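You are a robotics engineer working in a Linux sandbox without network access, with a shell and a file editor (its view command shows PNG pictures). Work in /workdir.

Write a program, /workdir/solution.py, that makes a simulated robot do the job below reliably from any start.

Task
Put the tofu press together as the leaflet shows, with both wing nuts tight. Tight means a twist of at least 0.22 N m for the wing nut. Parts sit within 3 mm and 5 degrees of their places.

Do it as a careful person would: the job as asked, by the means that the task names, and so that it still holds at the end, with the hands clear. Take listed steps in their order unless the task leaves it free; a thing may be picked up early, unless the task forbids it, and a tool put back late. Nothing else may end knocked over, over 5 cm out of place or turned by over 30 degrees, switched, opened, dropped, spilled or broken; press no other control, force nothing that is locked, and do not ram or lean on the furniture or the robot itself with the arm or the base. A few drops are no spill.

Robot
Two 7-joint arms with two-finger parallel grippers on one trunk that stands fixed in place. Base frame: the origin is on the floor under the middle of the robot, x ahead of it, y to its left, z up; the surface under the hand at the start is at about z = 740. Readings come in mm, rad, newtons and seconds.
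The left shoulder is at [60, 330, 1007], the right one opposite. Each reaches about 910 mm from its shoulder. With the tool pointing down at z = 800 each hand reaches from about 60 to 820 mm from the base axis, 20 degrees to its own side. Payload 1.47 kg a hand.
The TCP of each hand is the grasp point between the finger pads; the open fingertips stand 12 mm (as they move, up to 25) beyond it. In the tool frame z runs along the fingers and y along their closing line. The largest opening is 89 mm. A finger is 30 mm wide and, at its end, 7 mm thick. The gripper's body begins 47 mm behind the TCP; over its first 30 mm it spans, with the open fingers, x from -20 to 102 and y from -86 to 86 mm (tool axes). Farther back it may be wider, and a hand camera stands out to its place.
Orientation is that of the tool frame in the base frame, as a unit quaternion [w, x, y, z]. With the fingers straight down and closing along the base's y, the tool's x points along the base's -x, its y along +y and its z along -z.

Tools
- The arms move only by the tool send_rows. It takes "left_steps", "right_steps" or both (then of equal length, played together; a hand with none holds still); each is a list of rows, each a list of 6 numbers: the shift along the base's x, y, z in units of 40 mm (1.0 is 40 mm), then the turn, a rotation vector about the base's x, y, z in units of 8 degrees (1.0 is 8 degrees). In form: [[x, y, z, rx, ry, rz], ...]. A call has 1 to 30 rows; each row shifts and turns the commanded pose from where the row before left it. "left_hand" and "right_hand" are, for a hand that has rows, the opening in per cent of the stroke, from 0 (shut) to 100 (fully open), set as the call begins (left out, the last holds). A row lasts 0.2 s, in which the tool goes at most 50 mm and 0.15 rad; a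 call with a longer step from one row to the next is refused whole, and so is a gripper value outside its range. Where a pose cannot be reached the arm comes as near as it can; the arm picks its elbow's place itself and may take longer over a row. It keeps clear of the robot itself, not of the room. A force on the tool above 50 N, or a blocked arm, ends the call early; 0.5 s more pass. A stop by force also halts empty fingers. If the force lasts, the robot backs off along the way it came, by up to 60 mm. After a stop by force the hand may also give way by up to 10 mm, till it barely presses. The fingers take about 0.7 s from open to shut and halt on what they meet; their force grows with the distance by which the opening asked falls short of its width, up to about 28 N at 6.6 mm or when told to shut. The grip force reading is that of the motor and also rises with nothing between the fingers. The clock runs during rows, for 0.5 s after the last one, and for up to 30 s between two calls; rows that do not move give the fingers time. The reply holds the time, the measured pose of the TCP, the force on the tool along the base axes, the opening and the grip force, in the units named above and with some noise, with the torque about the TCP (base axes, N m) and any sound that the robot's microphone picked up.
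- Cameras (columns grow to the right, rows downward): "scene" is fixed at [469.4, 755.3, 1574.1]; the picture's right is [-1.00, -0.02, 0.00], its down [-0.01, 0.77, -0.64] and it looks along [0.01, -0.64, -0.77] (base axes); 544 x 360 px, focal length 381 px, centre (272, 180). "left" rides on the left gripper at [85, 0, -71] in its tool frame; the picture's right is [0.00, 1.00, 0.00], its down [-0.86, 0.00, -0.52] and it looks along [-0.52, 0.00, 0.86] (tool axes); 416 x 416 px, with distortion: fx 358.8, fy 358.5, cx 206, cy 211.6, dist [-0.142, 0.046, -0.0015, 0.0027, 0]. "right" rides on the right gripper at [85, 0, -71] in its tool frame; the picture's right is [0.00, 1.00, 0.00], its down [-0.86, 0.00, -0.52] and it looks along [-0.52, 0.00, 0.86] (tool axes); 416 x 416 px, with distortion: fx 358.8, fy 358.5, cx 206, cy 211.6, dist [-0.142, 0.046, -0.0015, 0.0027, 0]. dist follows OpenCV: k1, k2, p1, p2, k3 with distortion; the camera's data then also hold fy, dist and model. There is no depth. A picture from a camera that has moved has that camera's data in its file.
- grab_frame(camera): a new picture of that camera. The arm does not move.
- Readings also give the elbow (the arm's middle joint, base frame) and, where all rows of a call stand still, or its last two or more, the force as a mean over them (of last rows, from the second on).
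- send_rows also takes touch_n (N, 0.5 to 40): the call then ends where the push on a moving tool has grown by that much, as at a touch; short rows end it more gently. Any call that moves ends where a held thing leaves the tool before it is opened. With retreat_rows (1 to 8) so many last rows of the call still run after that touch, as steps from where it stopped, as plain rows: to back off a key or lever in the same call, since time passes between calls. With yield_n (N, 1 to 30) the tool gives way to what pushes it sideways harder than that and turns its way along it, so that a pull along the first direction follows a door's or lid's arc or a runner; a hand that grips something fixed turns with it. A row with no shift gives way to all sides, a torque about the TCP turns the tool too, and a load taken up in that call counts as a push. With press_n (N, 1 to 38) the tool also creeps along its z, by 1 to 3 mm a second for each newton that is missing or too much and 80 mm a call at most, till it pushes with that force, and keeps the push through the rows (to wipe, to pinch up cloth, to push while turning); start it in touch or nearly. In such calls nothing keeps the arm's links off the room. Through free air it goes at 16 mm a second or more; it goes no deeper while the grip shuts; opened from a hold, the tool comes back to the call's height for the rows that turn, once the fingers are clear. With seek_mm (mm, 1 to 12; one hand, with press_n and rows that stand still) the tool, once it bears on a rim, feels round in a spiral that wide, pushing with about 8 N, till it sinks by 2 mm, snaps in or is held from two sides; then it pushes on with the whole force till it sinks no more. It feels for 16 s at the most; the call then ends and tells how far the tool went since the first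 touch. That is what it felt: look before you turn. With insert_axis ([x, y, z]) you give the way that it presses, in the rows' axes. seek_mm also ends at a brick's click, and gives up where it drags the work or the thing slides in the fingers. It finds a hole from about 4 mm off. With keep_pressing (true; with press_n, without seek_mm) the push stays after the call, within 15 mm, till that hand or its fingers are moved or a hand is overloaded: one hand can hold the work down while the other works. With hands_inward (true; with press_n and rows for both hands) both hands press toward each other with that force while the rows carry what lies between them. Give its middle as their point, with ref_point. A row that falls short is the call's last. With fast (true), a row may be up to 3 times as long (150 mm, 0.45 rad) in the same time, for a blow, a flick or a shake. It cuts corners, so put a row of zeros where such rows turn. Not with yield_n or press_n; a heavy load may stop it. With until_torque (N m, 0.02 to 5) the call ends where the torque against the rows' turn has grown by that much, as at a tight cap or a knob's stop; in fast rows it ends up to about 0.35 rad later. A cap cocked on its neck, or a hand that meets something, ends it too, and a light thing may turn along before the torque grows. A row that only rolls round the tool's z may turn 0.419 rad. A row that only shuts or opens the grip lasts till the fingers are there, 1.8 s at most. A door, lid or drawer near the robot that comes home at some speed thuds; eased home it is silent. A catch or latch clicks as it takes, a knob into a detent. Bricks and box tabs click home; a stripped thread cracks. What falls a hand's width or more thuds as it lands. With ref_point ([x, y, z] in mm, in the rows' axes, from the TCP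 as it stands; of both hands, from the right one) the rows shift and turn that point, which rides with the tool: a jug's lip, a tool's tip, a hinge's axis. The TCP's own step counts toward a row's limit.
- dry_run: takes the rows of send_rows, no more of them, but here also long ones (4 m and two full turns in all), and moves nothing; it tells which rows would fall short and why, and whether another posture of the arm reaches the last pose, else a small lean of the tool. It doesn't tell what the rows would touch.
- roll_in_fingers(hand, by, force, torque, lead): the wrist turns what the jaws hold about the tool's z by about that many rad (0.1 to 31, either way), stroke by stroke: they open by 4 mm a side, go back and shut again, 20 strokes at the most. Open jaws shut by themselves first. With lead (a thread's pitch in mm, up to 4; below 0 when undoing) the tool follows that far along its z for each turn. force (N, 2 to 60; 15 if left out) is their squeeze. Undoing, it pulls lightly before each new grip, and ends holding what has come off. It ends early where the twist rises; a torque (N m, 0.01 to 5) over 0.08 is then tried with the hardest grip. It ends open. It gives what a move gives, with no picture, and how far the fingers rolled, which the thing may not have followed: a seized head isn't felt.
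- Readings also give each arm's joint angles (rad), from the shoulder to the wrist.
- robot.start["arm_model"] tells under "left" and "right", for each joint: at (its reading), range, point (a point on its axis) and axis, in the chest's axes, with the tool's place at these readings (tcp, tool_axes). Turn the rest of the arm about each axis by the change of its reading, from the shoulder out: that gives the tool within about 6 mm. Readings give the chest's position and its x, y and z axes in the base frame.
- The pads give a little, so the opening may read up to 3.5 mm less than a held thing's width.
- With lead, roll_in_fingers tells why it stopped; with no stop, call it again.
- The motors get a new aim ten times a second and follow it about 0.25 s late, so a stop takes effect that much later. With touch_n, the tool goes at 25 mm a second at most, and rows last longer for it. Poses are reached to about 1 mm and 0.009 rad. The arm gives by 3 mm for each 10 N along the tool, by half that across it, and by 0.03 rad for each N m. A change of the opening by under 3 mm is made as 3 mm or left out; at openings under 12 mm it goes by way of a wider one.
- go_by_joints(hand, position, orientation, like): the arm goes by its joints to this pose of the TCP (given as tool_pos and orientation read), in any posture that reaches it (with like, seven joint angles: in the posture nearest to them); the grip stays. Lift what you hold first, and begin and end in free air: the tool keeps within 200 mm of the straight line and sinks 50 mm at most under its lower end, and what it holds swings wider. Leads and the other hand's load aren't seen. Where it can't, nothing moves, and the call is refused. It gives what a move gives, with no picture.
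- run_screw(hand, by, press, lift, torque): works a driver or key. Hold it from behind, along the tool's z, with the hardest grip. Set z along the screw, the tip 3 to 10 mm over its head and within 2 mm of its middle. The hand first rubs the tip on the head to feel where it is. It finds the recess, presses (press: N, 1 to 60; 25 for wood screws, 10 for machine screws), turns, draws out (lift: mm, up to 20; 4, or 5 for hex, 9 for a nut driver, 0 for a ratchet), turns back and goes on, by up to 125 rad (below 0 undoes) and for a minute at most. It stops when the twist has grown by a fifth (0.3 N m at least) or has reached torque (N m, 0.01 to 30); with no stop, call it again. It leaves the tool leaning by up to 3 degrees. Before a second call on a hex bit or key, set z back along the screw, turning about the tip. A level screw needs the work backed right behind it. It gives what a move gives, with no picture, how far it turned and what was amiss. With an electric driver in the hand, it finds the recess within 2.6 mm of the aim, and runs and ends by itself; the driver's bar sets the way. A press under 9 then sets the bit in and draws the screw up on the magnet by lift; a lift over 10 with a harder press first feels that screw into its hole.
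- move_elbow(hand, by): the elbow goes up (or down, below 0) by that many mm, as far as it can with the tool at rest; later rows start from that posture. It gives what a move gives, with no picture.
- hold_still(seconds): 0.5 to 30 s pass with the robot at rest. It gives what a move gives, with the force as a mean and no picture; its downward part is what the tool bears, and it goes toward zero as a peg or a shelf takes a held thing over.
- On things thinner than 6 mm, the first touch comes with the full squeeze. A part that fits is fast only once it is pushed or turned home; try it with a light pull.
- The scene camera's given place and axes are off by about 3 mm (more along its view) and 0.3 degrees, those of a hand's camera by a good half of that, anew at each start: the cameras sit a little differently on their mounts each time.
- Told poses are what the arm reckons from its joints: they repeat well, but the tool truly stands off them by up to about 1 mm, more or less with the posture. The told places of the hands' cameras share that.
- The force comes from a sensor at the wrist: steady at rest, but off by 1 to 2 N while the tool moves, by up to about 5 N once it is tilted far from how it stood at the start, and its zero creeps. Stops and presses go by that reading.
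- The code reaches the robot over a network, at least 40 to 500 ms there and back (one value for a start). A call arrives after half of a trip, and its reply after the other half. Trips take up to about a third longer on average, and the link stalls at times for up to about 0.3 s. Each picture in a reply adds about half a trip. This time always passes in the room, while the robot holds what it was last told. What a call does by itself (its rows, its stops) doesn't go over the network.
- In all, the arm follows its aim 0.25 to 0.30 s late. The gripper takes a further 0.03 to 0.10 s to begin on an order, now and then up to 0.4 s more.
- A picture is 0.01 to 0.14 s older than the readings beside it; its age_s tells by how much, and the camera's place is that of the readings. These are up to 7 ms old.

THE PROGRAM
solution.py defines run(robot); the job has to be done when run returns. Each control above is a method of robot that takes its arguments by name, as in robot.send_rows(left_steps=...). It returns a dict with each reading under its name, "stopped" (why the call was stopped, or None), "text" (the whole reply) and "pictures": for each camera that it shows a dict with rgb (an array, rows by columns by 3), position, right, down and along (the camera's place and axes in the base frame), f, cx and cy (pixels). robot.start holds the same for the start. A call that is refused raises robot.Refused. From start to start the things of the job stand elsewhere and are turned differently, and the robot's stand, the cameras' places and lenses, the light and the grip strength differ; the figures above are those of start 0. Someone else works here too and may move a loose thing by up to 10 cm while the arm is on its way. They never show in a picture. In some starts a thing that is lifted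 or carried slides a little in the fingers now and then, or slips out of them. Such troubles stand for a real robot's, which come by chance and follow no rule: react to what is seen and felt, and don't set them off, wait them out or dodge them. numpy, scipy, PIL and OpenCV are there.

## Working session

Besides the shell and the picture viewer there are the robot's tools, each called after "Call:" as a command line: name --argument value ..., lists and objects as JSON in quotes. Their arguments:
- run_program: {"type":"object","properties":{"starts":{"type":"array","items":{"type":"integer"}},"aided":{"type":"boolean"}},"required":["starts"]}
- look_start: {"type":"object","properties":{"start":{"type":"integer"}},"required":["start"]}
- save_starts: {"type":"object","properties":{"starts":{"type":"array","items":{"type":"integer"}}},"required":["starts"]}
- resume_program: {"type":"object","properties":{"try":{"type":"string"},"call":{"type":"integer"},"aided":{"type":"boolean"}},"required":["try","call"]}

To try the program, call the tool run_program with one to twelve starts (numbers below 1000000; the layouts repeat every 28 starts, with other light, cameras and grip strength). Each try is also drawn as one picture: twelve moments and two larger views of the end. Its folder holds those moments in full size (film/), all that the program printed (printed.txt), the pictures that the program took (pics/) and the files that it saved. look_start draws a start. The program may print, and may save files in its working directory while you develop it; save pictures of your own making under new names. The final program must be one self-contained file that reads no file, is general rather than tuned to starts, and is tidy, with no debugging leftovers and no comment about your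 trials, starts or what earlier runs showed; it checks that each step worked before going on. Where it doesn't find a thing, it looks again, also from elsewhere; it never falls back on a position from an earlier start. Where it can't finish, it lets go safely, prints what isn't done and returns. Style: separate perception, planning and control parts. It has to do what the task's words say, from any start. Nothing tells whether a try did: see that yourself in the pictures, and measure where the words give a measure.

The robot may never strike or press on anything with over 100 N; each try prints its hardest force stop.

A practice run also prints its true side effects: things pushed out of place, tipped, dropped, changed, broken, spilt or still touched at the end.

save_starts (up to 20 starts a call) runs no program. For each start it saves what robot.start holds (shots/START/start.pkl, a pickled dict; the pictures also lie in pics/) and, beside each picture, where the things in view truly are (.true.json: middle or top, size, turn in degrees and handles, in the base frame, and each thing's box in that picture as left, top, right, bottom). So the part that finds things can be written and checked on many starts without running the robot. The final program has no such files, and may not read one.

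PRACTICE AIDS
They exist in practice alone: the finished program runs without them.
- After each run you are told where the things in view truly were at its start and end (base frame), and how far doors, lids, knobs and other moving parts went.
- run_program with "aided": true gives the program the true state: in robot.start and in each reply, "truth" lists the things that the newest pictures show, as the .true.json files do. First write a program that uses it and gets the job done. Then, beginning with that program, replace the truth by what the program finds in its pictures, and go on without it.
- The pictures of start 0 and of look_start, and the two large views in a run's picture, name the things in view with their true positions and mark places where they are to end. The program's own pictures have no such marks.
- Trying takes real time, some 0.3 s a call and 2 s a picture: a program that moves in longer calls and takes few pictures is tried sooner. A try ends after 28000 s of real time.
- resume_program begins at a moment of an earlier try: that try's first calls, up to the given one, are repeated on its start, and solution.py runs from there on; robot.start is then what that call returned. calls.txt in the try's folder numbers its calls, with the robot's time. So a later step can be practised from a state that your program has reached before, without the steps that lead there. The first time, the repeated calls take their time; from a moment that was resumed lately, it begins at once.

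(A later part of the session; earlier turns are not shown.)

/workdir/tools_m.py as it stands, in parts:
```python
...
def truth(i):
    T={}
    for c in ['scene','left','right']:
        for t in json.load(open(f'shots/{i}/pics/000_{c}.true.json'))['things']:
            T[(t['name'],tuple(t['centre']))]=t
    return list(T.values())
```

```bash
cd /workdir && cat src/d_vision.py src/k_kin.py
```

```text
# ======================================================================================
# Perception: pictures, material colours, fitting shapes to edges, searching for parts.
# ======================================================================================
# Colours of the materials against the mat's: log(R/G), log(G/B), log(G); middles and spreads.
SWATCHES = {
    "mat": [((0.00, 0.00, -0.05), (0.04, 0.03, 0.25)), ((0.00, 0.04, -0.7), (0.05, 0.05, 0.3))],
    "table": [((0.35, 0.00, -0.15), (0.02, 0.025, 0.22)), ((0.35, 0.02, -0.7), (0.03, 0.035, 0.25))],
    "dark": [((0.49, -0.01, -0.35), (0.04, 0.04, 0.2)), ((0.51, 0.12, -1.15), (0.07, 0.07, 0.25))],
    "light": [((0.44, 0.28, -0.25), (0.035, 0.05, 0.22)), ((0.35, 0.15, 0.35), (0.06, 0.04, 0.15))],
    "brass": [((0.33, 0.9, -0.8), (0.13, 0.22, 0.35)), ((0.39, 0.52, 0.05), (0.05, 0.08, 0.22)),
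              ((0.29, 0.35, 0.35), (0.06, 0.05, 0.18)), ((0.18, 0.55, -0.55), (0.1, 0.13, 0.25))],
    "white": [((0.21, -0.17, 0.5), (0.03, 0.04, 0.18)), ((0.21, -0.1, 0.0), (0.045, 0.04, 0.25))],
    "black": [((0.26, -0.11, -1.15), (0.035, 0.045, 0.3))],
}
SIZE = 480
CENTRE = SIZE / 2


class Lens:
    """A hand's camera: how to straighten its pictures, and how it truly sits on the tool."""

    def __init__(self, picture, tool):
        self.f = float(picture["f"])
        told = np.array([[self.f, 0, picture["cx"]], [0, picture.get("fy", self.f), picture["cy"]], [0, 0, 1]])
        ideal = np.array([[self.f, 0, CENTRE], [0, self.f, CENTRE], [0, 0, 1]])
        bend = np.array(picture.get("dist", np.zeros(5)), float)
        self.maps = cv2.initUndistortRectifyMap(told, bend, None, ideal, (SIZE, SIZE), cv2.CV_32FC1)
        rows, columns = picture["rgb"].shape[:2]
        self.valid = (self.maps[0] > 3) & (self.maps[0] < columns - 4) & (self.maps[1] > 3) & (self.maps[1] < rows - 4)
        self.mount = inv(tool) @ self.told_pose(picture)
        self.error = np.zeros(6)
        self.mat_colour = np.array([118.0, 143.0, 113.0])

    @staticmethod
    def told_pose(picture):
        return pose(picture["position"], orthonormal(np.array([picture[k] for k in ("right", "down", "along")]).T))

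    def balance(self, rgb):
        """The mat's colour in this picture, or as last seen."""
        r, g, b = small = rgb[::4, ::4].reshape(-1, 3).T + 4.0
        green = (g > 1.08 * r) & (g > b) & (g > 50) & (b > 0.72 * r)
        if green.sum() > 300:
            self.mat_colour = np.median(small[:, green], 1)
        return self.mat_colour


class View:
    """One straightened picture, with the place of its camera and of the fingers in it."""

    def __init__(self, lens, picture, tool, width):
        self.lens, self.told, self.tool = lens, Lens.told_pose(picture), tool
        self.fingers = (finger_shape(width), tool)
        self.balance = lens.balance(picture["rgb"])
        self.image = cv2.remap(picture["rgb"].astype(np.float32), *lens.maps, cv2.INTER_CUBIC).clip(0, 255)
        self.shares = None
        self.place()

    def place(self):
        self.pose = self.told @ nudged(np.eye(4), self.lens.error)
        self.eye, self.to_camera = self.pose[:3, 3], inv(self.pose)

    def project(self, points):
        c = apply(self.to_camera, points)
        return CENTRE + self.lens.f * c[..., :2] / np.maximum(c[..., 2:], 5)

    def at(self, layer, points):
        """A layer's values where these points show; the layer's corner value stands for outside."""
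        u = np.clip(self.project(points) + 0.5, 0, SIZE - 1).astype(int)
        return layer[u[..., 1], u[..., 0]]

    def share(self, material):
        """How likely each pixel is to show this material."""
        if self.shares is None:
            logs = np.log((cv2.GaussianBlur(self.image, (0, 0), 0.7) + 4) / self.balance.astype(np.float32))
            tones = [logs[..., 0] - logs[..., 1], logs[..., 1] - logs[..., 2], logs[..., 1]]
            odds = {name: sum((1 + sum(((t - m) / s) ** 2 for t, m, s in zip(tones, middle, spread)) / 6) ** -4.5
                              / float(np.prod(spread) * len(swatches)) for middle, spread in swatches)
                    for name, swatches in SWATCHES.items()}
            total = sum(odds.values()) + 1e-3
            self.shares = {name: (255 * o / total * self.lens.valid).astype(np.uint8) for name, o in odds.items()}
        return self.shares[material].astype(np.float32) / 255

    def outline(self, placed, grow=0):
        """The pixels that these placed shapes cover."""
        mask = np.zeros((SIZE, SIZE), np.uint8)
        for shape, T in placed:
            for corners in self.project(apply(T, shape.corners())):
                hull = cv2.convexHull((corners.clip(-4000, 4000) * 8).astype(np.int32))
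                cv2.fillConvexPoly(mask, hull, 1, cv2.LINE_8, 3)
        return (cv2.dilate(mask, np.ones((2 * grow + 1,) * 2, np.uint8)) if grow else mask) > 0

    def evidence(self, material, known):
        """For each pixel, from -1 to 1, whether it shows a not yet known thing of this material."""
        share = self.share(material)
        if material == "brass":
            share = share + 0.3 * self.share("light")
        elif material == "light":
            share = share + 0.5 * self.share("brass")
        layer = 2 * share - 1
        others = self.outline([(s, T) for s, T in known if s.colour not in (material, None)], 1)
        layer[others] = np.clip(layer[others], -0.3, 0.3 if material == "brass" else 1)
        layer[self.outline([(s, T) for s, T in known if s.colour in (material, None)] + [self.fingers], 2)] = 0
        return layer * self.lens.valid


class EdgeMatch:
    """The edges of a placed shape that a view should show, each paired with an edge in the picture."""

    def __init__(self, shape, T, view, blockers, reach):
        R, points = T[:3, :3], apply(T, shape.edge)
        sight = unit(view.eye - points) @ R
        a, b = (shape.face_a * sight).sum(1), (shape.face_b * sight).sum(1)
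        rim = ((a > 0) != (b > 0)) & ~shape.inner
        shown = np.where(shape.inner, a > 0.15, rim | ((np.minimum(a, b) > 0.06) & ~shape.smooth))
        i = np.flatnonzero(shown & view.at(view.lens.valid, points))
        i = i[~Solids([(shape, T)]).hides(points[i], view.eye, -0.2, 1.5)]
        i = i[~Solids([view.fingers]).hides(points[i], view.eye, 1.0)]
        i = i[~blockers.hides(points[i], view.eye, 0.3, 2.5)]
        self.view, self.local, self.rim, self.count = view, shape.edge[i], rim[i], len(i)
        self.normal, self.target = np.zeros((2, self.count, 2))
        self.trust, self.support = np.zeros((2, self.count))
        if self.count:
            spot = view.project(points[i])
            along = unit(view.project(points[i] + 0.1 * shape.tangent[i] @ R.T) - spot)
            outward = view.project(points[i] + 0.1 * (shape.face_a[i] + shape.face_b[i]) @ R.T) - spot
            self.normal = along[:, ::-1] * [1, -1]
            self.normal *= np.where((self.normal * outward).sum(1) < 0, -1, 1)[:, None]
            self.scan(spot, along, shape.colour, shape.inner[i], reach)

    def scan(self, spot, along, material, inner, reach):
        steps = np.arange(-reach - 3, reach + 3.01, 0.5)
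        line = spot[:, None] + steps[:, None] * self.normal[:, None]

        def sample(layer, aside=0.0, how=cv2.INTER_LINEAR):
            grid = (line + aside * along[:, None]).astype(np.float32)
            return cv2.remap(layer, grid[..., 0], grid[..., 1], how)

        colour = sum(sample(self.view.image, k, cv2.INTER_CUBIC) for k in (-1, 0, 1)) / 3
        change = colour[:, 6:-4] - colour[:, 4:-6]
        hue = change - change.mean(2, keepdims=True)
        slope = np.sqrt((change ** 2).sum(2) + 8 * (hue ** 2).sum(2))
        peak = (slope[:, 1:-1] >= slope[:, 2:]) & (slope[:, 1:-1] >= slope[:, :-2])
        strength = slope[:, 1:-1] / (slope[:, 1:-1] + 6 + 0.1 * colour[:, 6:-6].mean(2))
        own = sample(self.view.shares[material] if self.view.shares else
                     (255 * self.view.share(material)).astype(np.uint8)) / 255
        inside = np.maximum(own[:, 1:-11], own[:, 3:-9])
        outside = np.minimum(own[:, 11:-1], own[:, 9:-3])
        fits = np.where(self.rim[:, None], (0.3 + 0.7 * inside) * (1 - 0.4 * outside),
                        0.3 + 0.5 * np.where(inner[:, None], np.maximum(inside, outside), (inside + outside) / 2))
        steps = steps[6:-6]
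        merit = peak * strength ** 2 * fits * (sample(self.view.lens.valid.astype(np.uint8))[:, 6:-6] > 0)
        k, n = (merit * np.exp(-(steps / (0.75 * reach)) ** 2 / 2)).argmax(1), np.arange(self.count)
        before, here, after = slope[n, k], slope[n, k + 1], slope[n, k + 2]
        away = steps[k] + np.clip(0.25 * (after - before) / np.maximum(2 * here - before - after, 1e-3), -0.5, 0.5)
        self.target = spot + away[:, None] * self.normal
        self.trust = np.minimum(1, 2.5 * merit[n, k])
        self.support = self.trust * np.exp(-(away / 0.9) ** 2 / 2)

    def rows(self, T):
        """Each edge's miss in pixels, and how it answers to steps of the shape and of the camera."""
        points = apply(T, self.local)
        c = apply(self.view.to_camera, points)
        miss = ((self.target - self.view.project(points)) * self.normal).sum(1)
        pull = np.c_[self.normal, -(self.normal * c[:, :2]).sum(1) / c[:, 2]] * self.view.lens.f / c[:, 2:]
        world = pull @ self.view.pose[:3, :3].T
        return miss, np.c_[world, np.cross(points - T[:3, 3], world)], -np.c_[pull, np.cross(c, pull)]

    def weights(self, miss, reach):
        return self.trust / (1 + (miss / (0.35 * reach)) ** 2) ** 2


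class Fit:
    """A shape's pose as the views show it, how well they bear it out (0 to 1), and on how many points."""

    def __init__(self, T, matches, information):
        self.pose, self.information = T, information
        self.count = sum(m.count for m in matches)
        self.quality = sum(m.support.sum() for m in matches) / (self.count + 10)


def doubt(shift, spin, R=np.eye(3)):
    """The weight of a belief in a pose: spreads in mm and degrees, along and about the axes R."""
    spreads = np.r_[np.broadcast_to(shift, 3), np.radians(np.broadcast_to(spin, 3))]
    axes = np.kron(np.eye(2), R)
    return axes @ np.diag(spreads ** -2.0) @ axes.T


def refine(shape, guess, views, blockers, belief, reaches=(8, 5, 3, 2, 1.5), start=None):
    """Move a shape from the guess until its edges lie on those in the views."""
    T = guess if start is None else start
    for reach in reaches:
        matches = [m for m in (EdgeMatch(shape, T, v, blockers, reach) for v in views) if m.count]
        for _ in range(3):
            H, g = belief.copy(), belief @ offset(T, guess)
            for match in matches:
                miss, J, _ = match.rows(T)
                w = match.weights(miss, reach) * min(1.0, (2 / reach) ** 2)
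                H, g = H + J.T @ (J * w[:, None]), g + J.T @ (w * miss)
            T = nudged(T, np.linalg.solve(H, g))
    return Fit(T, [EdgeMatch(shape, T, v, blockers, 1.5) for v in views], H)


def calibrate(views, placed, blockers):
    """Find how a camera truly sits on its tool from its views of things at rest."""
    lens, poses = views[0].lens, [T for _, T in placed]
    size = 6 + 6 * len(placed) + 3 * len(views)
    belief = np.diag(np.r_[np.diag(doubt(1.5, 0.2)), np.tile(np.diag(doubt(20, 5)), len(placed)),
                           np.full(3 * len(views), 0.4 ** -2)])
    for reach in (4, 3, 2, 1.5, 1.5):
        H, g = belief.copy(), np.zeros(size)
        g[:6] = -belief[:6, :6] @ lens.error
        for (i, (shape, _)), (j, view) in itertools.product(enumerate(placed), enumerate(views)):
            match = EdgeMatch(shape, poses[i], view, blockers, reach)
            miss, by_shape, by_camera = match.rows(poses[i])
            J = np.zeros((match.count, size))
            J[:, :6], J[:, 6 + 6 * i:12 + 6 * i] = by_camera, by_shape
            J[:, size - 3 * (j + 1):size - 3 * j] = by_shape[:, :3]
            w = match.weights(miss, reach)
            H, g = H + J.T @ (J * w[:, None]), g + J.T @ (w * miss)
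        step = np.linalg.solve(H, g)
        lens.error = lens.error + step[:6]
        poses = [nudged(T, step[6 + 6 * i:12 + 6 * i]) for i, T in enumerate(poses)]
        for view in views:
            view.place()


def covered(layer, view, corners):
    """The sum of a layer over the pixels that these boxes cover, in square mm at their distance."""
    spots = view.project(corners)
    low = np.clip(spots.min((0, 1)), 0, SIZE - 1).astype(int)
    high = np.clip(spots.max((0, 1)) + 2, 1, SIZE).astype(int)
    patch = layer[low[1]:high[1], low[0]:high[0]]
    if not patch.size:
        return 0.0
    mask = np.zeros(patch.shape, np.uint8)
    for box in ((spots - low).clip(-4000, 4000) * 8).astype(np.int32):
        cv2.fillConvexPoly(mask, cv2.convexHull(box), 1, cv2.LINE_8, 3)
    return float(patch[mask > 0].sum()) * (np.linalg.norm(corners.mean((0, 1)) - view.eye) / view.lens.f) ** 2


def best_apart(positions, rotations, scores, spacing, degrees, count):
    """Indices of the best scores, leaving out those that lie much as a better one does."""
    left, chosen = np.argsort(-scores), []
    while len(left) and len(chosen) < count:
        chosen.append(left[0])
        alike = np.einsum("nij,ij->n", rotations[left], rotations[left[0]]) > 1 + 2 * np.cos(np.radians(degrees))
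        left = left[~(alike & (np.linalg.norm(positions[left] - positions[left[0]], axis=1) < spacing))]
    return np.array(chosen, int)


class Search:
    """Looks in several views for parts of one kind that lie on the ground beside the known things."""

    def __init__(self, kind, views, known, ground):
        self.kind, self.views, self.ground, self.blockers = kind, views, ground, Solids(known)
        self.layers = [v.evidence(kind.shape.colour, known) for v in views]
        self.boxes, self.attitudes = kind.shape.corners(), kind.attitudes()
        self.feet = kind.corners[np.unique((kind.corners @ self.attitudes[:, 2].T).argsort(0)[:4])]

    def rest_height(self, spots, R):
        feet = self.feet @ R.T
        return (self.ground(spots[..., None, :] + feet[:, :2]) - feet[:, 2]).max(-1)

    def cover(self, T, layers=None):
        placed = apply(T, self.boxes)
        return sum(covered(layer, v, placed) for v, layer in zip(self.views, layers or self.layers))

    def spots(self, low, high):
        """Places between low and high where the views show something of the part's colour."""
        axes = [np.arange(a, b + 1, self.kind.step) for a, b in zip(low, high)]
        spots = np.stack(np.meshgrid(*axes), -1).reshape(-1, 2)
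        grown = [cv2.dilate(layer, np.ones((7, 7), np.uint8)) for layer in self.layers]
        lifts = np.unique(np.round(-(self.feet @ self.attitudes[:, 2].T).min(0) / 8) * 8)
        heat = np.max([sum(v.at(g, np.c_[spots, self.ground(spots) + lift]) for v, g in zip(self.views, grown))
                       for lift in lifts], 0)
        return spots[np.argsort(-heat)[:min(500000 // len(self.attitudes), (heat > 0.5).sum())]]

    def guesses(self, spots, count):
        """Rough poses over these spots that cover the most evidence."""
        kind = self.kind
        at = np.vstack([np.c_[spots, self.rest_height(spots, R)] for R in self.attitudes])
        R, scores = np.repeat(self.attitudes, len(spots), 0), 0
        order = np.random.default_rng(0).permutation(len(kind.skin))
        for probes, keep in ((order[:8], 20000), (order[8:70], 3000)):
            points = at[:, None] + 0.85 * kind.skin[probes] @ R.transpose(0, 2, 1)
            scores = scores + sum(v.at(layer, points).sum(1) for v, layer in zip(self.views, self.layers))
            best = np.argsort(-scores)[:keep]
            at, R, scores = at[best], R[best], scores[best]
        best = best_apart(at, R, scores, 1.5 * kind.step, min(25, 700 / kind.radius), 300)
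        at, R = at[best], R[best]
        scores = np.array([self.cover(pose(p, r)) for p, r in zip(at, R)])
        best = best_apart(at, R, scores, max(3 * kind.step, 0.4 * kind.radius), 35, count)
        return [pose(at[i], R[i]) for i in best if scores[i] > 0]

    def climb(self, T):
        """Slide and turn a pose on the ground to where it covers the most evidence."""
        best, size = self.cover(T), float(self.kind.step)
        for _ in range(25):
            before = best
            long = unit(T[:3, 0] * [1, 1, 0] + 1e-6 * X)
            for way in (np.r_[long, 0, 0, 0], np.r_[np.cross(Z, long), 0, 0, 0], np.r_[0, 0, 0, Z / self.kind.radius]):
                for sign in (1, -1):
                    trial = nudged(T, sign * size * way)
                    trial[2, 3] = self.rest_height(trial[:2, 3], trial[:3, :3])
                    score = self.cover(trial)
                    if score > best:
                        T, best = trial, score
                        break
            size /= 2 if best == before else 1
            if size < 0.7:
                break
        return T

    def examine(self, guess):
        """The fit near a guess, with how much evidence it covers and how purely."""
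        shape = self.kind.shape
        views = [v for v in self.views if v.at(v.lens.valid, apply(guess, self.kind.skin)).mean() > 0.2]
        tilt = 1 if np.abs(guess[2, :3]).max() > 0.999 and self.kind.radius > 30 else 10
        rough = refine(shape, guess, views, self.blockers, doubt((5, 5, 0.3 * tilt), (tilt, tilt, 10)), (6, 4))
        fit = refine(shape, rough.pose, views, self.blockers, doubt((5, 5, 2), 10), (4, 3, 2, 2))
        fit.evidence = self.cover(fit.pose)
        fit.purity = fit.evidence / (self.cover(fit.pose, [np.abs(layer) for layer in self.layers]) + 50)
        return fit

    def run(self, low, high, count=10):
        """The fits found between low and high, the best borne out first."""
        spots = self.spots(low, high)
        fits = [self.examine(self.climb(T)) for T in self.guesses(spots, count)] if len(spots) else []
        fits = [f for f in fits if f.purity > 0.1 and f.count > 25]
        return sorted(fits, key=lambda f: -f.quality * np.sqrt(f.evidence))


class Kinematics:
    """Forward and inverse kinematics of one arm, for many postures at once."""

    def __init__(self, start, side):
        model = start["arm_model"][side]
        chest = pose(start["chest position"], orthonormal(np.array(start["chest axes"]).T))
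        self.zero = np.array(model["at"], float)
        self.limits = np.array(model["range"], float)
        self.points = apply(chest, model["point"])
        self.axes = unit(np.array(model["axis"]) @ chest[:3, :3].T)
        self.tool = chest @ pose(model["tcp"], orthonormal(np.array(model["tool_axes"]).T))
        self.skews = np.array([np.cross(np.eye(3), a) for a in self.axes])
        self.shoulder = self.points[0]

    def forward(self, q):
        """Tool poses, and a point on and the direction of every joint axis."""
        R, t = np.tile(np.eye(3), (len(q), 1, 1)), np.zeros((len(q), 3))
        points, axes = np.empty((2, len(q), 7, 3))
        for i, K in enumerate(self.skews):
            points[:, i], axes[:, i] = R @ self.points[i] + t, R @ self.axes[i]
            a = (q[:, i] - self.zero[i])[:, None, None]
            R = R @ (np.eye(3) + np.sin(a) * K + (1 - np.cos(a)) * (K @ K))
            t = points[:, i] - R @ self.points[i]
        T = np.tile(np.eye(4), (len(q), 1, 1))
        T[:, :3, :3], T[:, :3, 3] = R, t
        return T @ self.tool, points, axes

    def track(self, q, goals, rounds):
        """Joint angles near q that reach the goals with the elbow up, and what is missing (mm)."""
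        q = np.array(q, float)
        for _ in range(rounds):
            T, points, axes = self.forward(q)
            spin = logm(goals[:, :3, :3] @ T[:, :3, :3].transpose(0, 2, 1))
            error = np.hstack([goals[:, :3, 3] - T[:, :3, 3], 200 * spin])
            J = np.concatenate([np.cross(axes, T[:, None, :3, 3] - points), 200 * axes], 2)
            ease = np.zeros_like(q)
            ease[:, 2] = -0.1 * np.sin(q[:, 2])
            rest = error - np.einsum("nij,ni->nj", J, ease)
            step = ease + (J @ np.linalg.solve(J.transpose(0, 2, 1) @ J + 100 * np.eye(6), rest[..., None]))[..., 0]
            q += step / np.maximum(1, np.abs(step).max(1, keepdims=True) / 0.5)
            q[:, :6] = np.clip(q[:, :6], self.limits[:6, 0] + 0.1, self.limits[:6, 1] - 0.1)
        return q, np.linalg.norm(error, axis=1)

    def solve(self, goals):
        """Natural postures for the goals, and how much reach each has to spare (mm; below 0: none)."""
        goals = np.array(goals)
        out = goals[:, :3, 3] - 247 * goals[:, :3, 2] - self.shoulder
        seed = np.tile([0, 0.1, 0, 1.6, 0, 1.4, 0], (len(goals), 1))
        seed[:, 0] = np.arctan2(out[:, 1], out[:, 0]) * np.sign(self.axes[0, 2])
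        T, _, axes = self.forward(seed)
        roll = np.arctan2(np.einsum("ni,ni->n", goals[:, :3, 0], T[:, :3, 1]),
                          np.einsum("ni,ni->n", goals[:, :3, 0], T[:, :3, 0]))
        seed[:, 6] = roll * np.sign(np.einsum("ni,ni->n", axes[:, 6], T[:, :3, 2]))
        q, missing = self.track(seed, goals, 22)
        q[:, 6] = (q[:, 6] + np.pi) % (2 * np.pi) - np.pi
        spare = 649 - np.linalg.norm(self.forward(q)[1][:, 4] - self.shoulder, axis=1)
        return q, np.where(missing < 1.5, spare, -missing)

    def path(self, q, start, goal, stride=40.0, spin=0.14, roll_rate=0.3):
        """Poses from start to goal along a straight line, rolling the way the last joint allows."""
        tip = logm(swing(start[:3, 2], goal[:3, 2]))
        rest = (expm(tip) @ start[:3, :3]).T @ goal[:3, :3]
        roll = np.arctan2(rest[1, 0], rest[0, 0])
        shift = goal[:3, 3] - start[:3, 3]

        def at(s, r):
            return pose(start[:3, 3] + s * shift, expm(s * tip) @ start[:3, :3] @ expm(s * r * Z))

        if np.linalg.norm(shift) > 30 or abs(roll) + np.linalg.norm(tip) > 0.3:
            rolls = [roll, roll - 2 * np.pi * (np.sign(roll) or 1)]
            qs = np.array([q, q])
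            for s in np.linspace(0, 1, 13)[1:]:
                qs, _ = self.track(qs, np.array([at(s, r) for r in rolls]), 2)
            roll = rolls[int(abs(qs[0, 6]) > abs(qs[1, 6]) + 0.25)]
        only_rolls = np.linalg.norm(tip) < 0.03 and np.linalg.norm(shift) < 2
        turning = np.hypot(np.linalg.norm(tip), roll) / (roll_rate if only_rolls else spin)
        n = int(np.ceil(max(1, np.linalg.norm(shift) / stride, turning)))
        return [at((i + 1) / n, roll) for i in range(n)]
```

```bash
cd /workdir && cat ex2.py plan2.py && head -c 6000 runs/007_start1/printed.txt && cat t_search.py tools_m.py mont.py
```

```text
import pickle
CAM_P=np.array([85.,0,-71]); CAM_ALONG=np.array([-0.5186,0,0.855])
def qR(q): return Rotation.from_quat([q[1],q[2],q[3],q[0]]).as_matrix()
def ori(yaw,pitch=0,roll=0): return turn(Z,yaw)@turn(X,roll)@turn(Y,pitch)@DOWN
class Ex:
    def __init__(s,robot):
        s.r=robot; s.last=robot.start; s.k={h:Kinematics(robot.start,h) for h in ('left','right')} if 'arm_model' in robot.start else None
    def T(s,h): return pose(s.last[h+'_tool_pos'],qR(s.last[h+'_orientation']))
    def move(s,h,G,stride=40,say=True,settle=True,**kw):
        T=s.T(h); P=[T]+s.k[h].path(np.array(s.last[h+'_joint angles']),T,G,stride)
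        rows=[]
        for a,b in zip(P,P[1:]):
            o=offset(a,b); rows.append(list(o[:3]/40)+list(np.degrees(o[3:])/8))
        if settle: rows+=[[0]*6]*2
        for i in range(0,len(rows),30):
            s.last=s.r.send_rows(**{h+'_steps':rows[i:i+30]},**kw)
            if s.last['stopped']: break
        o=offset(G,s.T(h))
        if say: print(h,np.round(G[:3,3]),'err',np.round(o[:3],1),np.round(np.degrees(o[3:]),1),s.last['stopped'],'q',np.round(s.last[h+'_joint angles'],1),'F',s.last[h+'_ft_force'])
        return s.last
    def view(s,t,d,R):
        return pose(np.array(t,float)-d*(R@CAM_ALONG)-R@CAM_P,R)
    def snap(s,h,name):
        r=s.r.grab_frame(camera=h); p=r['pictures'][h]
        pickle.dump(dict(p,hand=h,tools={k:s.T(k) for k in('left','right')},widths={k:s.last[k+'_gripper_width'] for k in('left','right')},truth=r.get('truth')),open(name+'.pkl','wb'))
        cv2.imwrite(name+'.png',p['rgb'][:,:,::-1])
        return r
    def grip(s,h,w,n=4):
        s.last=s.r.send_rows(**{h+'_steps':[[0]*6]*n,h+'_hand':w/0.89}); return s.last
def run(robot):
    x=Ex(robot); h='right'
    np.set_printoptions(precision=2,suppress=True,linewidth=170)
    x.move('left',pose([350,480,1060],ori(90)),say=False)
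    def rep(tag,G=None):
        r=x.last; o=offset(G,x.T(h)) if G is not None else np.r_[x.T(h)[:3,3],0,0,0]
        print(tag,o[:3],np.degrees(o[3:]),r['stopped'],'F',r[h+'_ft_force'],'T',r[h+'_ft_torque'],'w',r[h+'_gripper_width'],r[h+'_finger_force'],[k for k in r if 'sound' in k and r[k]])
    for G in (pose([420,-120,950],ori(120)),pose([500,-100,930],ori(90,20))):
        x.move(h,G,say=False); rep('first',G)
        x.last=robot.send_rows(right_steps=[[0]*6]*2); rep('still',G)
        for i in range(4): x.move(h,G,say=False); rep('corr',G)
    x.move(h,pose([355,-150,900],ori(90)),say=False)
    x.grip(h,35)
    G=pose([355,-150,754+2+25],ori(90)); x.move(h,G,say=False,stride=20); x.move(h,G,say=False); rep('at nut',G)
    x.grip(h,0); rep('gripped',G)
    x.move(h,shifted(G,[0,0,170]),say=False); x.snap(h,'held')
    G=pose([450,25,893+23+25],ori(150)); x.move(h,G,say=False); x.move(h,G,say=False); rep('hover',G); x.snap(h,'hover')
    x.move(h,shifted(G,[0,0,-19]),say=False);x.move(h,shifted(G,[0,0,-19]),say=False); rep('near',G)
    x.last=robot.send_rows(right_steps=[[0,0,-1/40,0,0,0]]*16,touch_n=3); rep('touch',G); print(x.last['text'].split('\n')[:3]); x.snap(h,'touch')
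    for i in range(3):
        x.last=robot.send_rows(right_steps=[[0,0,0,0,0,-60/6/8]]*6,press_n=4,until_torque=0.3); rep('turn',G)
    x.snap(h,'turned')
    x.last=robot.send_rows(right_steps=[[0,0,.3/40,0,0,0]]*8,touch_n=4); rep('pull',G)
    print(x.last['text'])
    x.grip(h,56); rep('open',G); x.snap(h,'open')
first [-0.9  0.8 -0.5] [-0.06 -0.1   0.16] None F [-0.2, 0.2, 0.5] T [-0.03, -0.03, 0.01] w 88.8 0.0 []
still [-1.   0.8 -0.5] [-0.06 -0.1   0.16] None F [-0.3, 0.3, 0.2] T [-0.04, -0.04, 0.01] w 88.8 0.0 []
corr [-0.4  0.2  0.8] [-0.06 -0.1  -0.26] None F [-0.1, -0.1, 0.5] T [0.01, -0.01, 0.01] w 88.8 0.0 []
corr [ 0.4  0.6 -0.4] [0.33 0.34 0.16] None F [-0.4, 0.5, 0.6] T [-0.07, -0.04, 0.01] w 88.8 0.0 []
corr [ 0.2 -1.  -0.4] [-0.06 -0.1   0.25] None F [-0.5, 0.3, 0.6] T [-0.05, -0.07, 0.0] w 88.8 0.0 []
corr [-0.6  0.4  0.7] [-0.06 -0.1  -0.26] None F [0.0, 0.3, 0.3] T [-0.05, 0.01, 0.01] w 88.8 0.0 []
first [ 0.2  0.3 -0.4] [-0.2  -0.06 -0.32] None F [0.3, 0.2, 0.2] T [-0.02, 0.05, 0.0] w 88.8 0.1 []
still [ 0.1  0.3 -0.3] [-0.2  -0.03 -0.16] None F [0.1, 0.3, 0.3] T [-0.04, 0.01, 0.01] w 88.8 0.1 []
corr [ 0.1  0.3 -0.3] [-0.2  -0.03 -0.16] None F [0.0, 0.1, 0.2] T [-0.01, -0.01, 0.02] w 88.8 0.2 []
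corr [ 0.  -0.6  0.1] [0.13 0.36 0.18] None F [-0.1, 0.4, 0.5] T [-0.03, -0.02, 0.03] w 88.8 0.0 []
corr [ 0.1 -0.1  0.1] [ 0.13 -0.31  0.14] None F [0.0, -0.1, 0.7] T [0.05, -0.01, 0.01] w 88.8 0.0 []
corr [ 0.2 -0.1  0. ] [-0.19  0.12 -0.27] None F [0.0, -0.1, 0.4] T [0.04, 0.0, 0.02] w 88.8 0.0 []
at nut [-0.2 -0.1  0.5] [-0.08 -0.08  0.16] None F [-0.2, 0.2, -0.1] T [-0.02, -0.03, 0.0] w 34.6 0.0 []
gripped [-0.1 -0.1  0.1] [-0.08 -0.08 -0.4 ] None F [-0.1, -0.3, 0.5] T [0.04, -0.01, 0.01] w 15.8 28.0 []
hover [-0.5  0.1  0.2] [0.03 0.11 0.2 ] None F [-0.1, 0.2, -0.2] T [-0.04, -0.02, 0.0] w 15.8 27.6 []
near [  0.    0.5 -19.3] [-0.06 -0.22 -0.13] None F [-0.1, 0.4, 0.0] T [-0.06, -0.01, 0.01] w 15.8 28.2 []
touch [ -0.2   0.  -23.6] [-0.06 -0.22 -0.13] stopped in row 8 (right hand): the force on the tool changed by as much as was asked; the commanded pose now lies on the row's line, as far along as the tool got F [0.5, 0.4, 0.7] T [-0.09, 0.05, -0.01] w 15.5 27.9 []
['time: 52.8', 'left_tool_pos: [351.5, 480.3, 1060.2]', 'left_orientation: [0.001, 0.707, -0.707, 0.001]']
turn [  0.1  -0.2 -23.9] [  0.02  -0.38 -60.  ] None F [-1.5, -0.7, 3.6] T [-0.03, 0.02, 0.04] w 15.2 28.1 []
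turn [  0.2  -1.6 -24.9] [  -0.84    0.08 -119.98] None F [0.1, -3.0, -1.4] T [-0.07, 0.05, 0.01] w 15.2 27.8 []
turn [ -0.4   1.1 -25.1] [  -0.11    0.19 -147.71] None F [-2.0, -0.6, 0.8] T [0.0, -0.08, 0.02] w 15.2 27.7 []
pull [ -0.9   0.6 -25.1] [  -0.45    0.12 -147.71] None F [-1.7, 2.0, -0.9] T [0.02, -0.04, 0.01] w 15.2 28.1 []
time: 60.9
left_tool_pos: [351.4, 480.3, 1060.2]
left_orientation: [0.001, 0.707, -0.707, 0.001]
left_ft_force: [-0.2, 0.1, 0.1]
left_ft_torque: [-0.01, -0.04, 0.0]
left_gripper_width: 88.8
left_finger_force: 0.0
left_joint angles: [-0.094, -0.543, -0.291, 2.25, -0.147, 1.417, -1.894]
left_elbow: [-49.0, 335.0, 1284.0]
right_tool_pos: [449.1, 25.6, 915.9]
right_orientation: [-0.003, -0.02, 1.0, 0.0]
right_ft_force: [-1.7, 2.0, -0.9]
right_ft_torque: [0.02, -0.04, 0.01]
right_gripper_width: 15.2
right_finger_force: 28.1
right_joint angles: [1.752, 1.555, -1.955, 1.777, 1.471, 1.948, 3.056]
right_elbow: [55.0, -33.1, 1030.7]
right joints allow a turn about the tool's z of: [0.0, -6.109]
chest position: [0.2, -0.0, 1006.9]
chest axes: [[1.0, 0.0, 0.0], [0.0, 1.0, -0.0001], [0.0, 0.0001, 1.0]]
open [ -0.6   0.3 -23.7] [  -0.3     0.08 -148.05] None F [-0.2, 0.4, 0.3] T [-0.06, -0.03, 0.0] w 56.4 0.0 []
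from tools_m import *
import time,os
for f in 'a_geom b_shapes c_models d_vision'.split(): exec(open(f'src/{f}.py').read())
np.set_printoptions(precision=1,suppress=True,linewidth=170)
KN={k.name:k for k in (BASE,PLATE,LONG_WALL,SHORT_WALL,LID,BAR,WASHER,NUT)}
def tpose(t):
    c=np.array(t['centre'],float); R=turn(Z,t['yaw'])
    if t['name']=='press base': c[2]=776
    if t['tilt']==90: R=R@turn(X,90)
    return pose(c,R)
if __name__=='__main__':
    L={}; V={}
    for f in sorted(glob.glob('runs/006_start1/[b-fl-s]*.pkl')):
        p=pickle.load(open(f,'rb')); h=p['hand']; L.setdefault(h,Lens(p,p['tools'][h])); V[os.path.basename(f)[:-4]]=View(L[h],p,p['tools'][h],89)
    ground=lambda xy: np.where((np.abs(xy[...,0]-450)<160)&(np.abs(xy[...,1]-150)<420),754.,740.)
    T=[(KN[t['name']],tpose(t)) for t in truth(1) if t['name'] in KN]
    for k,vs in [(BASE,'b0 b1'),(BAR,'b0 b3'),(PLATE,'p0 l1'),(LONG_WALL,'l1 l2'),(SHORT_WALL,'s1 s2'),(LID,'d0 d1'),(LID,'s1 s2'),(WASHER,'p0 p1'),(NUT,'s1 s2'),(NUT,'m0 m1'),(NUT,'n0')]:
        t=time.time(); known=[(a.shape,b) for a,b in T if (a is BASE and k is not BASE) or (a is PLATE and k is WASHER)]
        F=Search(k,[V[n] for n in vs.split()],known,ground).run((200,-350),(700,620))
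        print(k.name,vs,len(k.attitudes()),'%.1fs'%(time.time()-t))
        for f in F[:3]:
            e=min((gap(k.nearest(f.pose,b),b) for a,b in T if a is k))
            print('   ',f.pose[:3,3],'err %.1f %.1f q %.2f n %d pur %.2f ev %d'%(*e,f.quality,f.count,f.purity,f.evidence))
    for h,vs in(('left','b0 b1 b2 b3'),('right','s0 s1 s2 d0 d1')):
        calibrate([V[n] for n in vs.split()],[(a.shape,b) for a,b in T if a in(BASE,SHORT_WALL,BAR,LID)],Solids([(a.shape,b) for a,b in T])); print(L[h].error[:3],np.degrees(L[h].error[3:])*10)
import pickle, json, numpy as np, cv2, glob, sys
def load(i): return pickle.load(open(f'shots/{i}/start.pkl','rb'))
def truth(i):
    T={}
    for c in ['scene','left','right']:
        for t in json.load(open(f'shots/{i}/pics/000_{c}.true.json'))['things']:
            T[(t['name'],tuple(t['centre']))]=t
    return list(T.values())
import cv2,numpy as np,sys,glob
# usage: mont.py scale cols files...
sc=float(sys.argv[1]); cols=int(sys.argv[2]); fs=sys.argv[3:]
ims=[]
for f in fs:
    im=cv2.imread(f)
    im=cv2.resize(im,None,fx=sc,fy=sc,interpolation=cv2.INTER_CUBIC if sc>=1 else cv2.INTER_AREA)
    cv2.putText(im,f.split('/')[-1][:-4],(3,14),0,0.5,(0,255,255),1)
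    ims.append(im)
H=max(i.shape[0] for i in ims); W=max(i.shape[1] for i in ims)
ims=[cv2.copyMakeBorder(i,0,H-i.shape[0],0,W-i.shape[1],0) for i in ims]
while len(ims)%cols: ims.append(np.zeros_like(ims[0]))
cv2.imwrite('tmp/m.png',np.vstack([np.hstack(ims[i:i+cols]) for i in range(0,len(ims),cols)]))
```

```bash
cd /workdir && ls runs/007_start1 start0/pics && python mont.py 0.8 3 runs/007_start1/{held,hover,touch,turned,open}.png
```

```text
runs/007_start1:
calls.txt
film
film.png
held.pkl
held.png
hover.pkl
hover.png
open.pkl
open.png
pics
printed.txt
solution.py
touch.pkl
touch.png
turned.pkl
turned.png

start0/pics:
000_left.json
000_left.png
000_right.json
000_right.png
000_scene.json
000_scene.png
```

View /workdir/tmp/m.png

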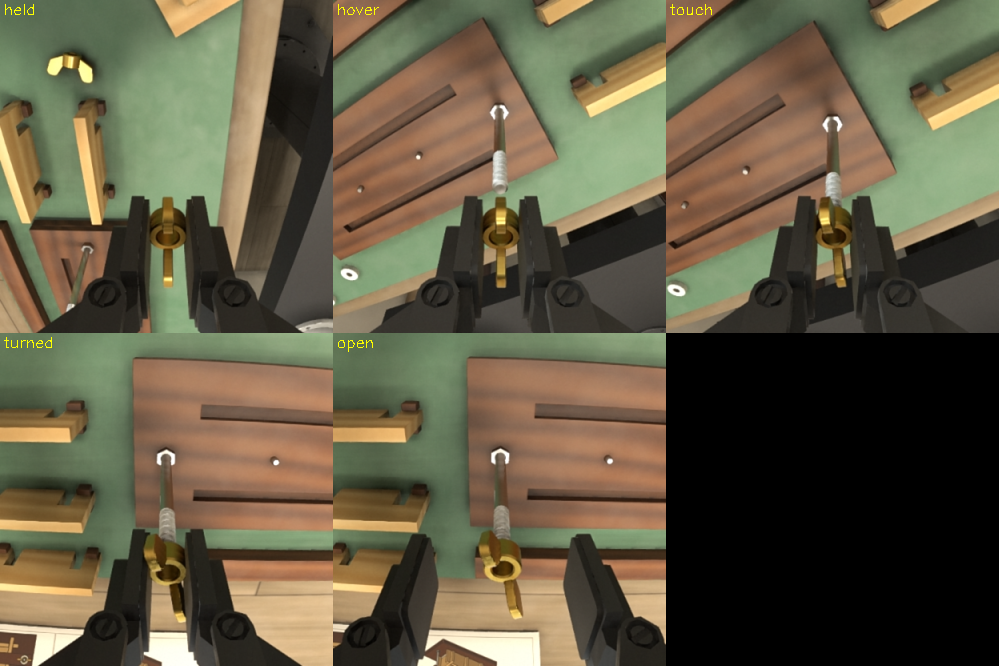

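View /workdir/start0/pics/000_scene.png

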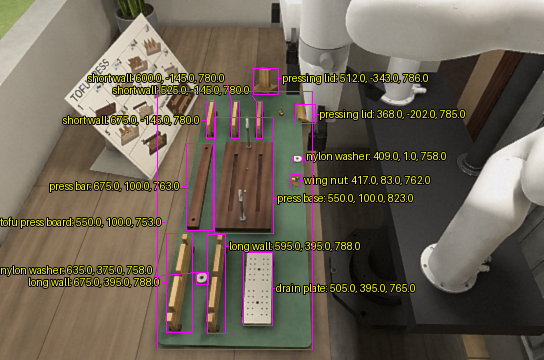

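```bash
cd /workdir && tail -c 3500 runs/007_start1/printed.txt; cat runs/007_start1/calls.txt | tail -12; python - <<'E'
from tools_m import *
for i in range(28):
    T=truth(i); b=[t for t in T if t['name']=='press base'][0]['centre']
    s=f"{i} base {b[0]:.0f},{b[1]:.0f} | "
    for t in T:
        if t['name'] in('pressing lid','nylon washer','wing nut'):
            c=t['centre']; 
            if t['name']=='wing nut' and t['tilt']==0 and abs(c[1]-b[1]+300)<3: continue
            s+=f"{t['name'].split()[1][:3]}({c[0]:.0f},{c[1]:.0f},{c[2]:.0f} y{t['yaw']:.0f} t{t['tilt']:.0f}) "
    print(s)
print(truth(0)[0])
E
```

```text
first [-0.9  0.8 -0.5] [-0.06 -0.1   0.16] None F [-0.2, 0.2, 0.5] T [-0.03, -0.03, 0.01] w 88.8 0.0 []
still [-1.   0.8 -0.5] [-0.06 -0.1   0.16] None F [-0.3, 0.3, 0.2] T [-0.04, -0.04, 0.01] w 88.8 0.0 []
corr [-0.4  0.2  0.8] [-0.06 -0.1  -0.26] None F [-0.1, -0.1, 0.5] T [0.01, -0.01, 0.01] w 88.8 0.0 []
corr [ 0.4  0.6 -0.4] [0.33 0.34 0.16] None F [-0.4, 0.5, 0.6] T [-0.07, -0.04, 0.01] w 88.8 0.0 []
corr [ 0.2 -1.  -0.4] [-0.06 -0.1   0.25] None F [-0.5, 0.3, 0.6] T [-0.05, -0.07, 0.0] w 88.8 0.0 []
corr [-0.6  0.4  0.7] [-0.06 -0.1  -0.26] None F [0.0, 0.3, 0.3] T [-0.05, 0.01, 0.01] w 88.8 0.0 []
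first [ 0.2  0.3 -0.4] [-0.2  -0.06 -0.32] None F [0.3, 0.2, 0.2] T [-0.02, 0.05, 0.0] w 88.8 0.1 []
still [ 0.1  0.3 -0.3] [-0.2  -0.03 -0.16] None F [0.1, 0.3, 0.3] T [-0.04, 0.01, 0.01] w 88.8 0.1 []
corr [ 0.1  0.3 -0.3] [-0.2  -0.03 -0.16] None F [0.0, 0.1, 0.2] T [-0.01, -0.01, 0.02] w 88.8 0.2 []
corr [ 0.  -0.6  0.1] [0.13 0.36 0.18] None F [-0.1, 0.4, 0.5] T [-0.03, -0.02, 0.03] w 88.8 0.0 []
corr [ 0.1 -0.1  0.1] [ 0.13 -0.31  0.14] None F [0.0, -0.1, 0.7] T [0.05, -0.01, 0.01] w 88.8 0.0 []
corr [ 0.2 -0.1  0. ] [-0.19  0.12 -0.27] None F [0.0, -0.1, 0.4] T [0.04, 0.0, 0.02] w 88.8 0.0 []
at nut [-0.2 -0.1  0.5] [-0.08 -0.08  0.16] None F [-0.2, 0.2, -0.1] T [-0.02, -0.03, 0.0] w 34.6 0.0 []
gripped [-0.1 -0.1  0.1] [-0.08 -0.08 -0.4 ] None F [-0.1, -0.3, 0.5] T [0.04, -0.01, 0.01] w 15.8 28.0 []
hover [-0.5  0.1  0.2] [0.03 0.11 0.2 ] None F [-0.1, 0.2, -0.2] T [-0.04, -0.02, 0.0] w 15.8 27.6 []
near [  0.    0.5 -19.3] [-0.06 -0.22 -0.13] None F [-0.1, 0.4, 0.0] T [-0.06, -0.01, 0.01] w 15.8 28.2 []
touch [ -0.2   0.  -23.6] [-0.06 -0.22 -0.13] stopped in row 8 (right hand): the force on the tool changed by as much as was asked; the commanded pose now lies on the row's line, as far along as the tool got F [0.5, 0.4, 0.7] T [-0.09, 0.05, -0.01] w 15.5 27.9 []
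['time: 52.8', 'left_tool_pos: [351.5, 480.3, 1060.2]', 'left_orientation: [0.001, 0.707, -0.707, 0.001]']
turn [  0.1  -0.2 -23.9] [  0.02  -0.38 -60.  ] None F [-1.5, -0.7, 3.6] T [-0.03, 0.02, 0.04] w 15.2 28.1 []
turn [  0.2  -1.6 -24.9] [  -0.84    0.08 -119.98] None F [0.1, -3.0, -1.4] T [-0.07, 0.05, 0.01] w 15.2 27.8 []
turn [ -0.4   1.1 -25.1] [  -0.11    0.19 -147.71] None F [-2.0, -0.6, 0.8] T [0.0, -0.08, 0.02] w 15.2 27.7 []
pull [ -0.9   0.6 -25.1] [  -0.45    0.12 -147.71] None F [-1.7, 2.0, -0.9] T [0.02, -0.04, 0.01] w 15.2 28.1 []
time: 60.9
left_tool_pos: [351.4, 480.3, 1060.2]
left_orientation: [0.001, 0.707, -0.707, 0.001]
left_ft_force: [-0.2, 0.1, 0.1]
left_ft_torque: [-0.01, -0.04, 0.0]
left_gripper_width: 88.8
left_finger_force: 0.0
left_joint angles: [-0.094, -0.543, -0.291, 2.25, -0.147, 1.417, -1.894]
left_elbow: [-49.0, 335.0, 1284.0]
right_tool_pos: [449.1, 25.6, 915.9]
right_orientation: [-0.003, -0.02, 1.0, 0.0]
right_ft_force: [-1.7, 2.0, -0.9]
right_ft_torque: [0.02, -0.04, 0.01]
right_gripper_width: 15.2
right_finger_force: 28.1
right_joint angles: [1.752, 1.555, -1.955, 1.777, 1.471, 1.948, 3.056]
right_elbow: [55.0, -33.1, 1030.7]
right joints allow a turn about the tool's z of: [0.0, -6.109]
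chest position: [0.2, -0.0, 1006.9]
chest axes: [[1.0, 0.0, 0.0], [0.0, 1.0, -0.0001], [0.0, 0.0001, 1.0]]
open [ -0.6   0.3 -23.7] [  -0.3     0.08 -148.05] None F [-0.2, 0.4, 0.3] T [-0.06, -0.03, 0.0] w 56.4 0.0 []
25 47.9 s grab_frame
26 49.3 s send_rows
27 50.6 s send_rows
28 52.8 s send_rows
29 53.0 s grab_frame
30 55.0 s send_rows
31 56.9 s send_rows
32 58.2 s send_rows
33 58.5 s grab_frame
34 60.9 s send_rows
35 62.8 s send_rows
36 63.0 s grab_frame
0 base 550,100 | lid(368,-202,785 y95 t21) lid(512,-343,786 y153 t15) was(635,375,758 y38 t0) was(409,1,758 y132 t0) nut(417,83,762 y-99 t90) 
1 base 450,150 | lid(333,-249,791 y-150 t0) lid(578,-242,791 y50 t0) was(313,419,758 y-109 t0) was(344,331,758 y9 t0) nut(439,-184,762 y166 t90) 
2 base 650,0 | lid(494,-231,791 y-115 t0) lid(758,-394,791 y-105 t0) was(530,246,758 y78 t0) was(455,145,744 y20 t0) nut(474,7,750 y-154 t85) 
3 base 550,-50 | lid(473,-444,791 y-11 t0) lid(687,-440,791 y103 t0) was(397,-60,758 y174 t0) was(411,124,758 y34 t0) nut(596,-417,762 y45 t90) 
4 base 600,0 | lid(537,-399,791 y123 t0) lid(747,-381,791 y-109 t0) was(497,-105,758 y-23 t0) was(431,271,752 y-88 t90) nut(486,-235,762 y-56 t90) 
5 base 600,150 | lid(582,-260,791 y152 t0) lid(476,-245,791 y11 t0) was(414,194,744 y137 t0) was(463,-14,758 y-86 t0) nut(442,90,762 y-6 t90) 
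6 base 500,50 | lid(363,-72,791 y-123 t0) lid(627,-324,791 y-101 t0) was(327,91,744 y-138 t0) was(362,-297,758 y-73 t0) nut(443,-352,762 y64 t90) 
7 base 500,-50 | lid(421,-273,791 y-96 t0) lid(390,-454,791 y151 t0) was(328,-248,752 y99 t90) was(667,-262,752 y-34 t52) nut(322,-44,747 y-118 t119) 
8 base 450,50 | lid(449,-359,791 y73 t0) lid(601,-312,791 y-175 t0) was(299,177,758 y-159 t0) was(272,237,744 y-135 t0) nut(320,-14,762 y-112 t90) 
9 base 450,150 | lid(524,-235,791 y127 t0) lid(350,-227,791 y-150 t0) was(270,-29,744 y112 t180) was(282,187,751 y32 t49) nut(343,62,762 y165 t90) 
10 base 600,100 | lid(548,-285,791 y107 t0) lid(694,-345,785 y6 t24) was(485,432,758 y106 t0) was(531,-102,758 y133 t0) nut(428,-112,750 y-63 t142) 
11 base 550,-50 | lid(442,-445,791 y-108 t0) lid(592,-492,786 y-172 t19) was(378,215,752 y-105 t90) was(398,-306,758 y104 t0) nut(392,-174,762 y9 t90) 
12 base 550,100 | lid(396,-30,791 y-144 t0) lid(405,-134,791 y0 t0) was(422,282,758 y-8 t0) was(391,89,758 y-36 t0) nut(439,59,762 y110 t90) 
13 base 550,50 | lid(531,-302,791 y-95 t0) lid(664,-354,791 y119 t0) was(401,-71,758 y-126 t0) was(427,177,758 y-98 t0) nut(382,-145,751 y45 t70) 
14 base 550,50 | lid(550,-385,788 y113 t19) lid(677,-339,791 y89 t0) was(377,-91,744 y1 t0) was(393,155,758 y-32 t0) nut(410,-238,762 y62 t90) 
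15 base 450,100 | lid(511,-288,791 y-35 t0) lid(333,-283,791 y-88 t0) was(328,42,758 y-118 t0) was(269,-143,744 y22 t180) nut(309,-221,762 y-149 t90) 
16 base 550,100 | lid(366,-43,785 y-88 t23) lid(462,-273,791 y-98 t0) was(723,103,744 y-27 t0) was(413,336,758 y-29 t0) nut(382,-191,750 y108 t73) 
17 base 500,50 | lid(438,-329,791 y24 t0) lid(628,-342,791 y48 t0) was(381,188,758 y179 t0) was(354,295,758 y10 t0) nut(554,-382,751 y81 t93) 
18 base 550,-50 | lid(506,-413,791 y93 t0) lid(692,-459,791 y-107 t0) was(428,-209,758 y-52 t0) was(435,-65,758 y19 t0) nut(400,-299,762 y64 t90) 
19 base 450,150 | lid(450,-220,791 y-90 t0) lid(577,-264,791 y109 t0) was(258,147,744 y-90 t0) was(296,-102,758 y141 t0) nut(322,-210,762 y159 t90) 
20 base 650,0 | lid(522,-389,791 y-85 t0) lid(773,-405,791 y-45 t0) was(476,95,744 y-171 t0) was(662,-215,758 y-114 t0) nut(621,-347,762 y117 t90) 
21 base 450,0 | lid(503,-443,786 y-124 t15) lid(367,-386,791 y-178 t0) was(297,24,758 y-108 t0) was(282,-65,752 y29 t56) nut(623,-333,748 y64 t90) 
22 base 550,0 | lid(502,-386,791 y-174 t0) lid(666,-404,791 y-32 t0) was(428,-245,758 y-90 t0) was(413,-147,758 y118 t0) nut(399,-89,762 y-40 t90) 
23 base 500,150 | lid(520,-237,791 y42 t0) lid(629,-261,791 y-47 t0) was(351,198,758 y59 t0) was(367,27,758 y126 t0) nut(328,-148,750 y145 t76) 
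24 base 400,100 | lid(390,-345,786 y-155 t15) lid(505,-306,791 y31 t0) was(593,131,744 y-100 t0) was(232,-102,751 y-31 t46) nut(316,-314,762 y103 t90) 
25 base 500,-50 | lid(519,-403,791 y-161 t0) lid(396,-441,791 y-5 t0) was(382,106,758 y-70 t0) was(363,-195,758 y84 t0) nut(371,-278,762 y-52 t90) 
26 base 550,50 | lid(517,-368,791 y-156 t0) lid(643,-366,791 y135 t0) was(438,-69,758 y-49 t0) was(383,61,752 y104 t52) nut(393,-154,762 y70 t90) 
27 base 500,50 | lid(500,-320,791 y-90 t0) lid(600,-397,785 y-99 t15) was(607,-43,758 y83 t0) was(394,209,758 y-123 t0) nut(425,-323,762 y-28 t90) 
{'name': 'drain plate', 'centre': [505.0, 395.0, 765.0], 'size': [166.0, 58.0, 8.0], 'yaw': -90.0, 'tilt': 0, 'foot_top_z': [761.0, 769.0]}
```

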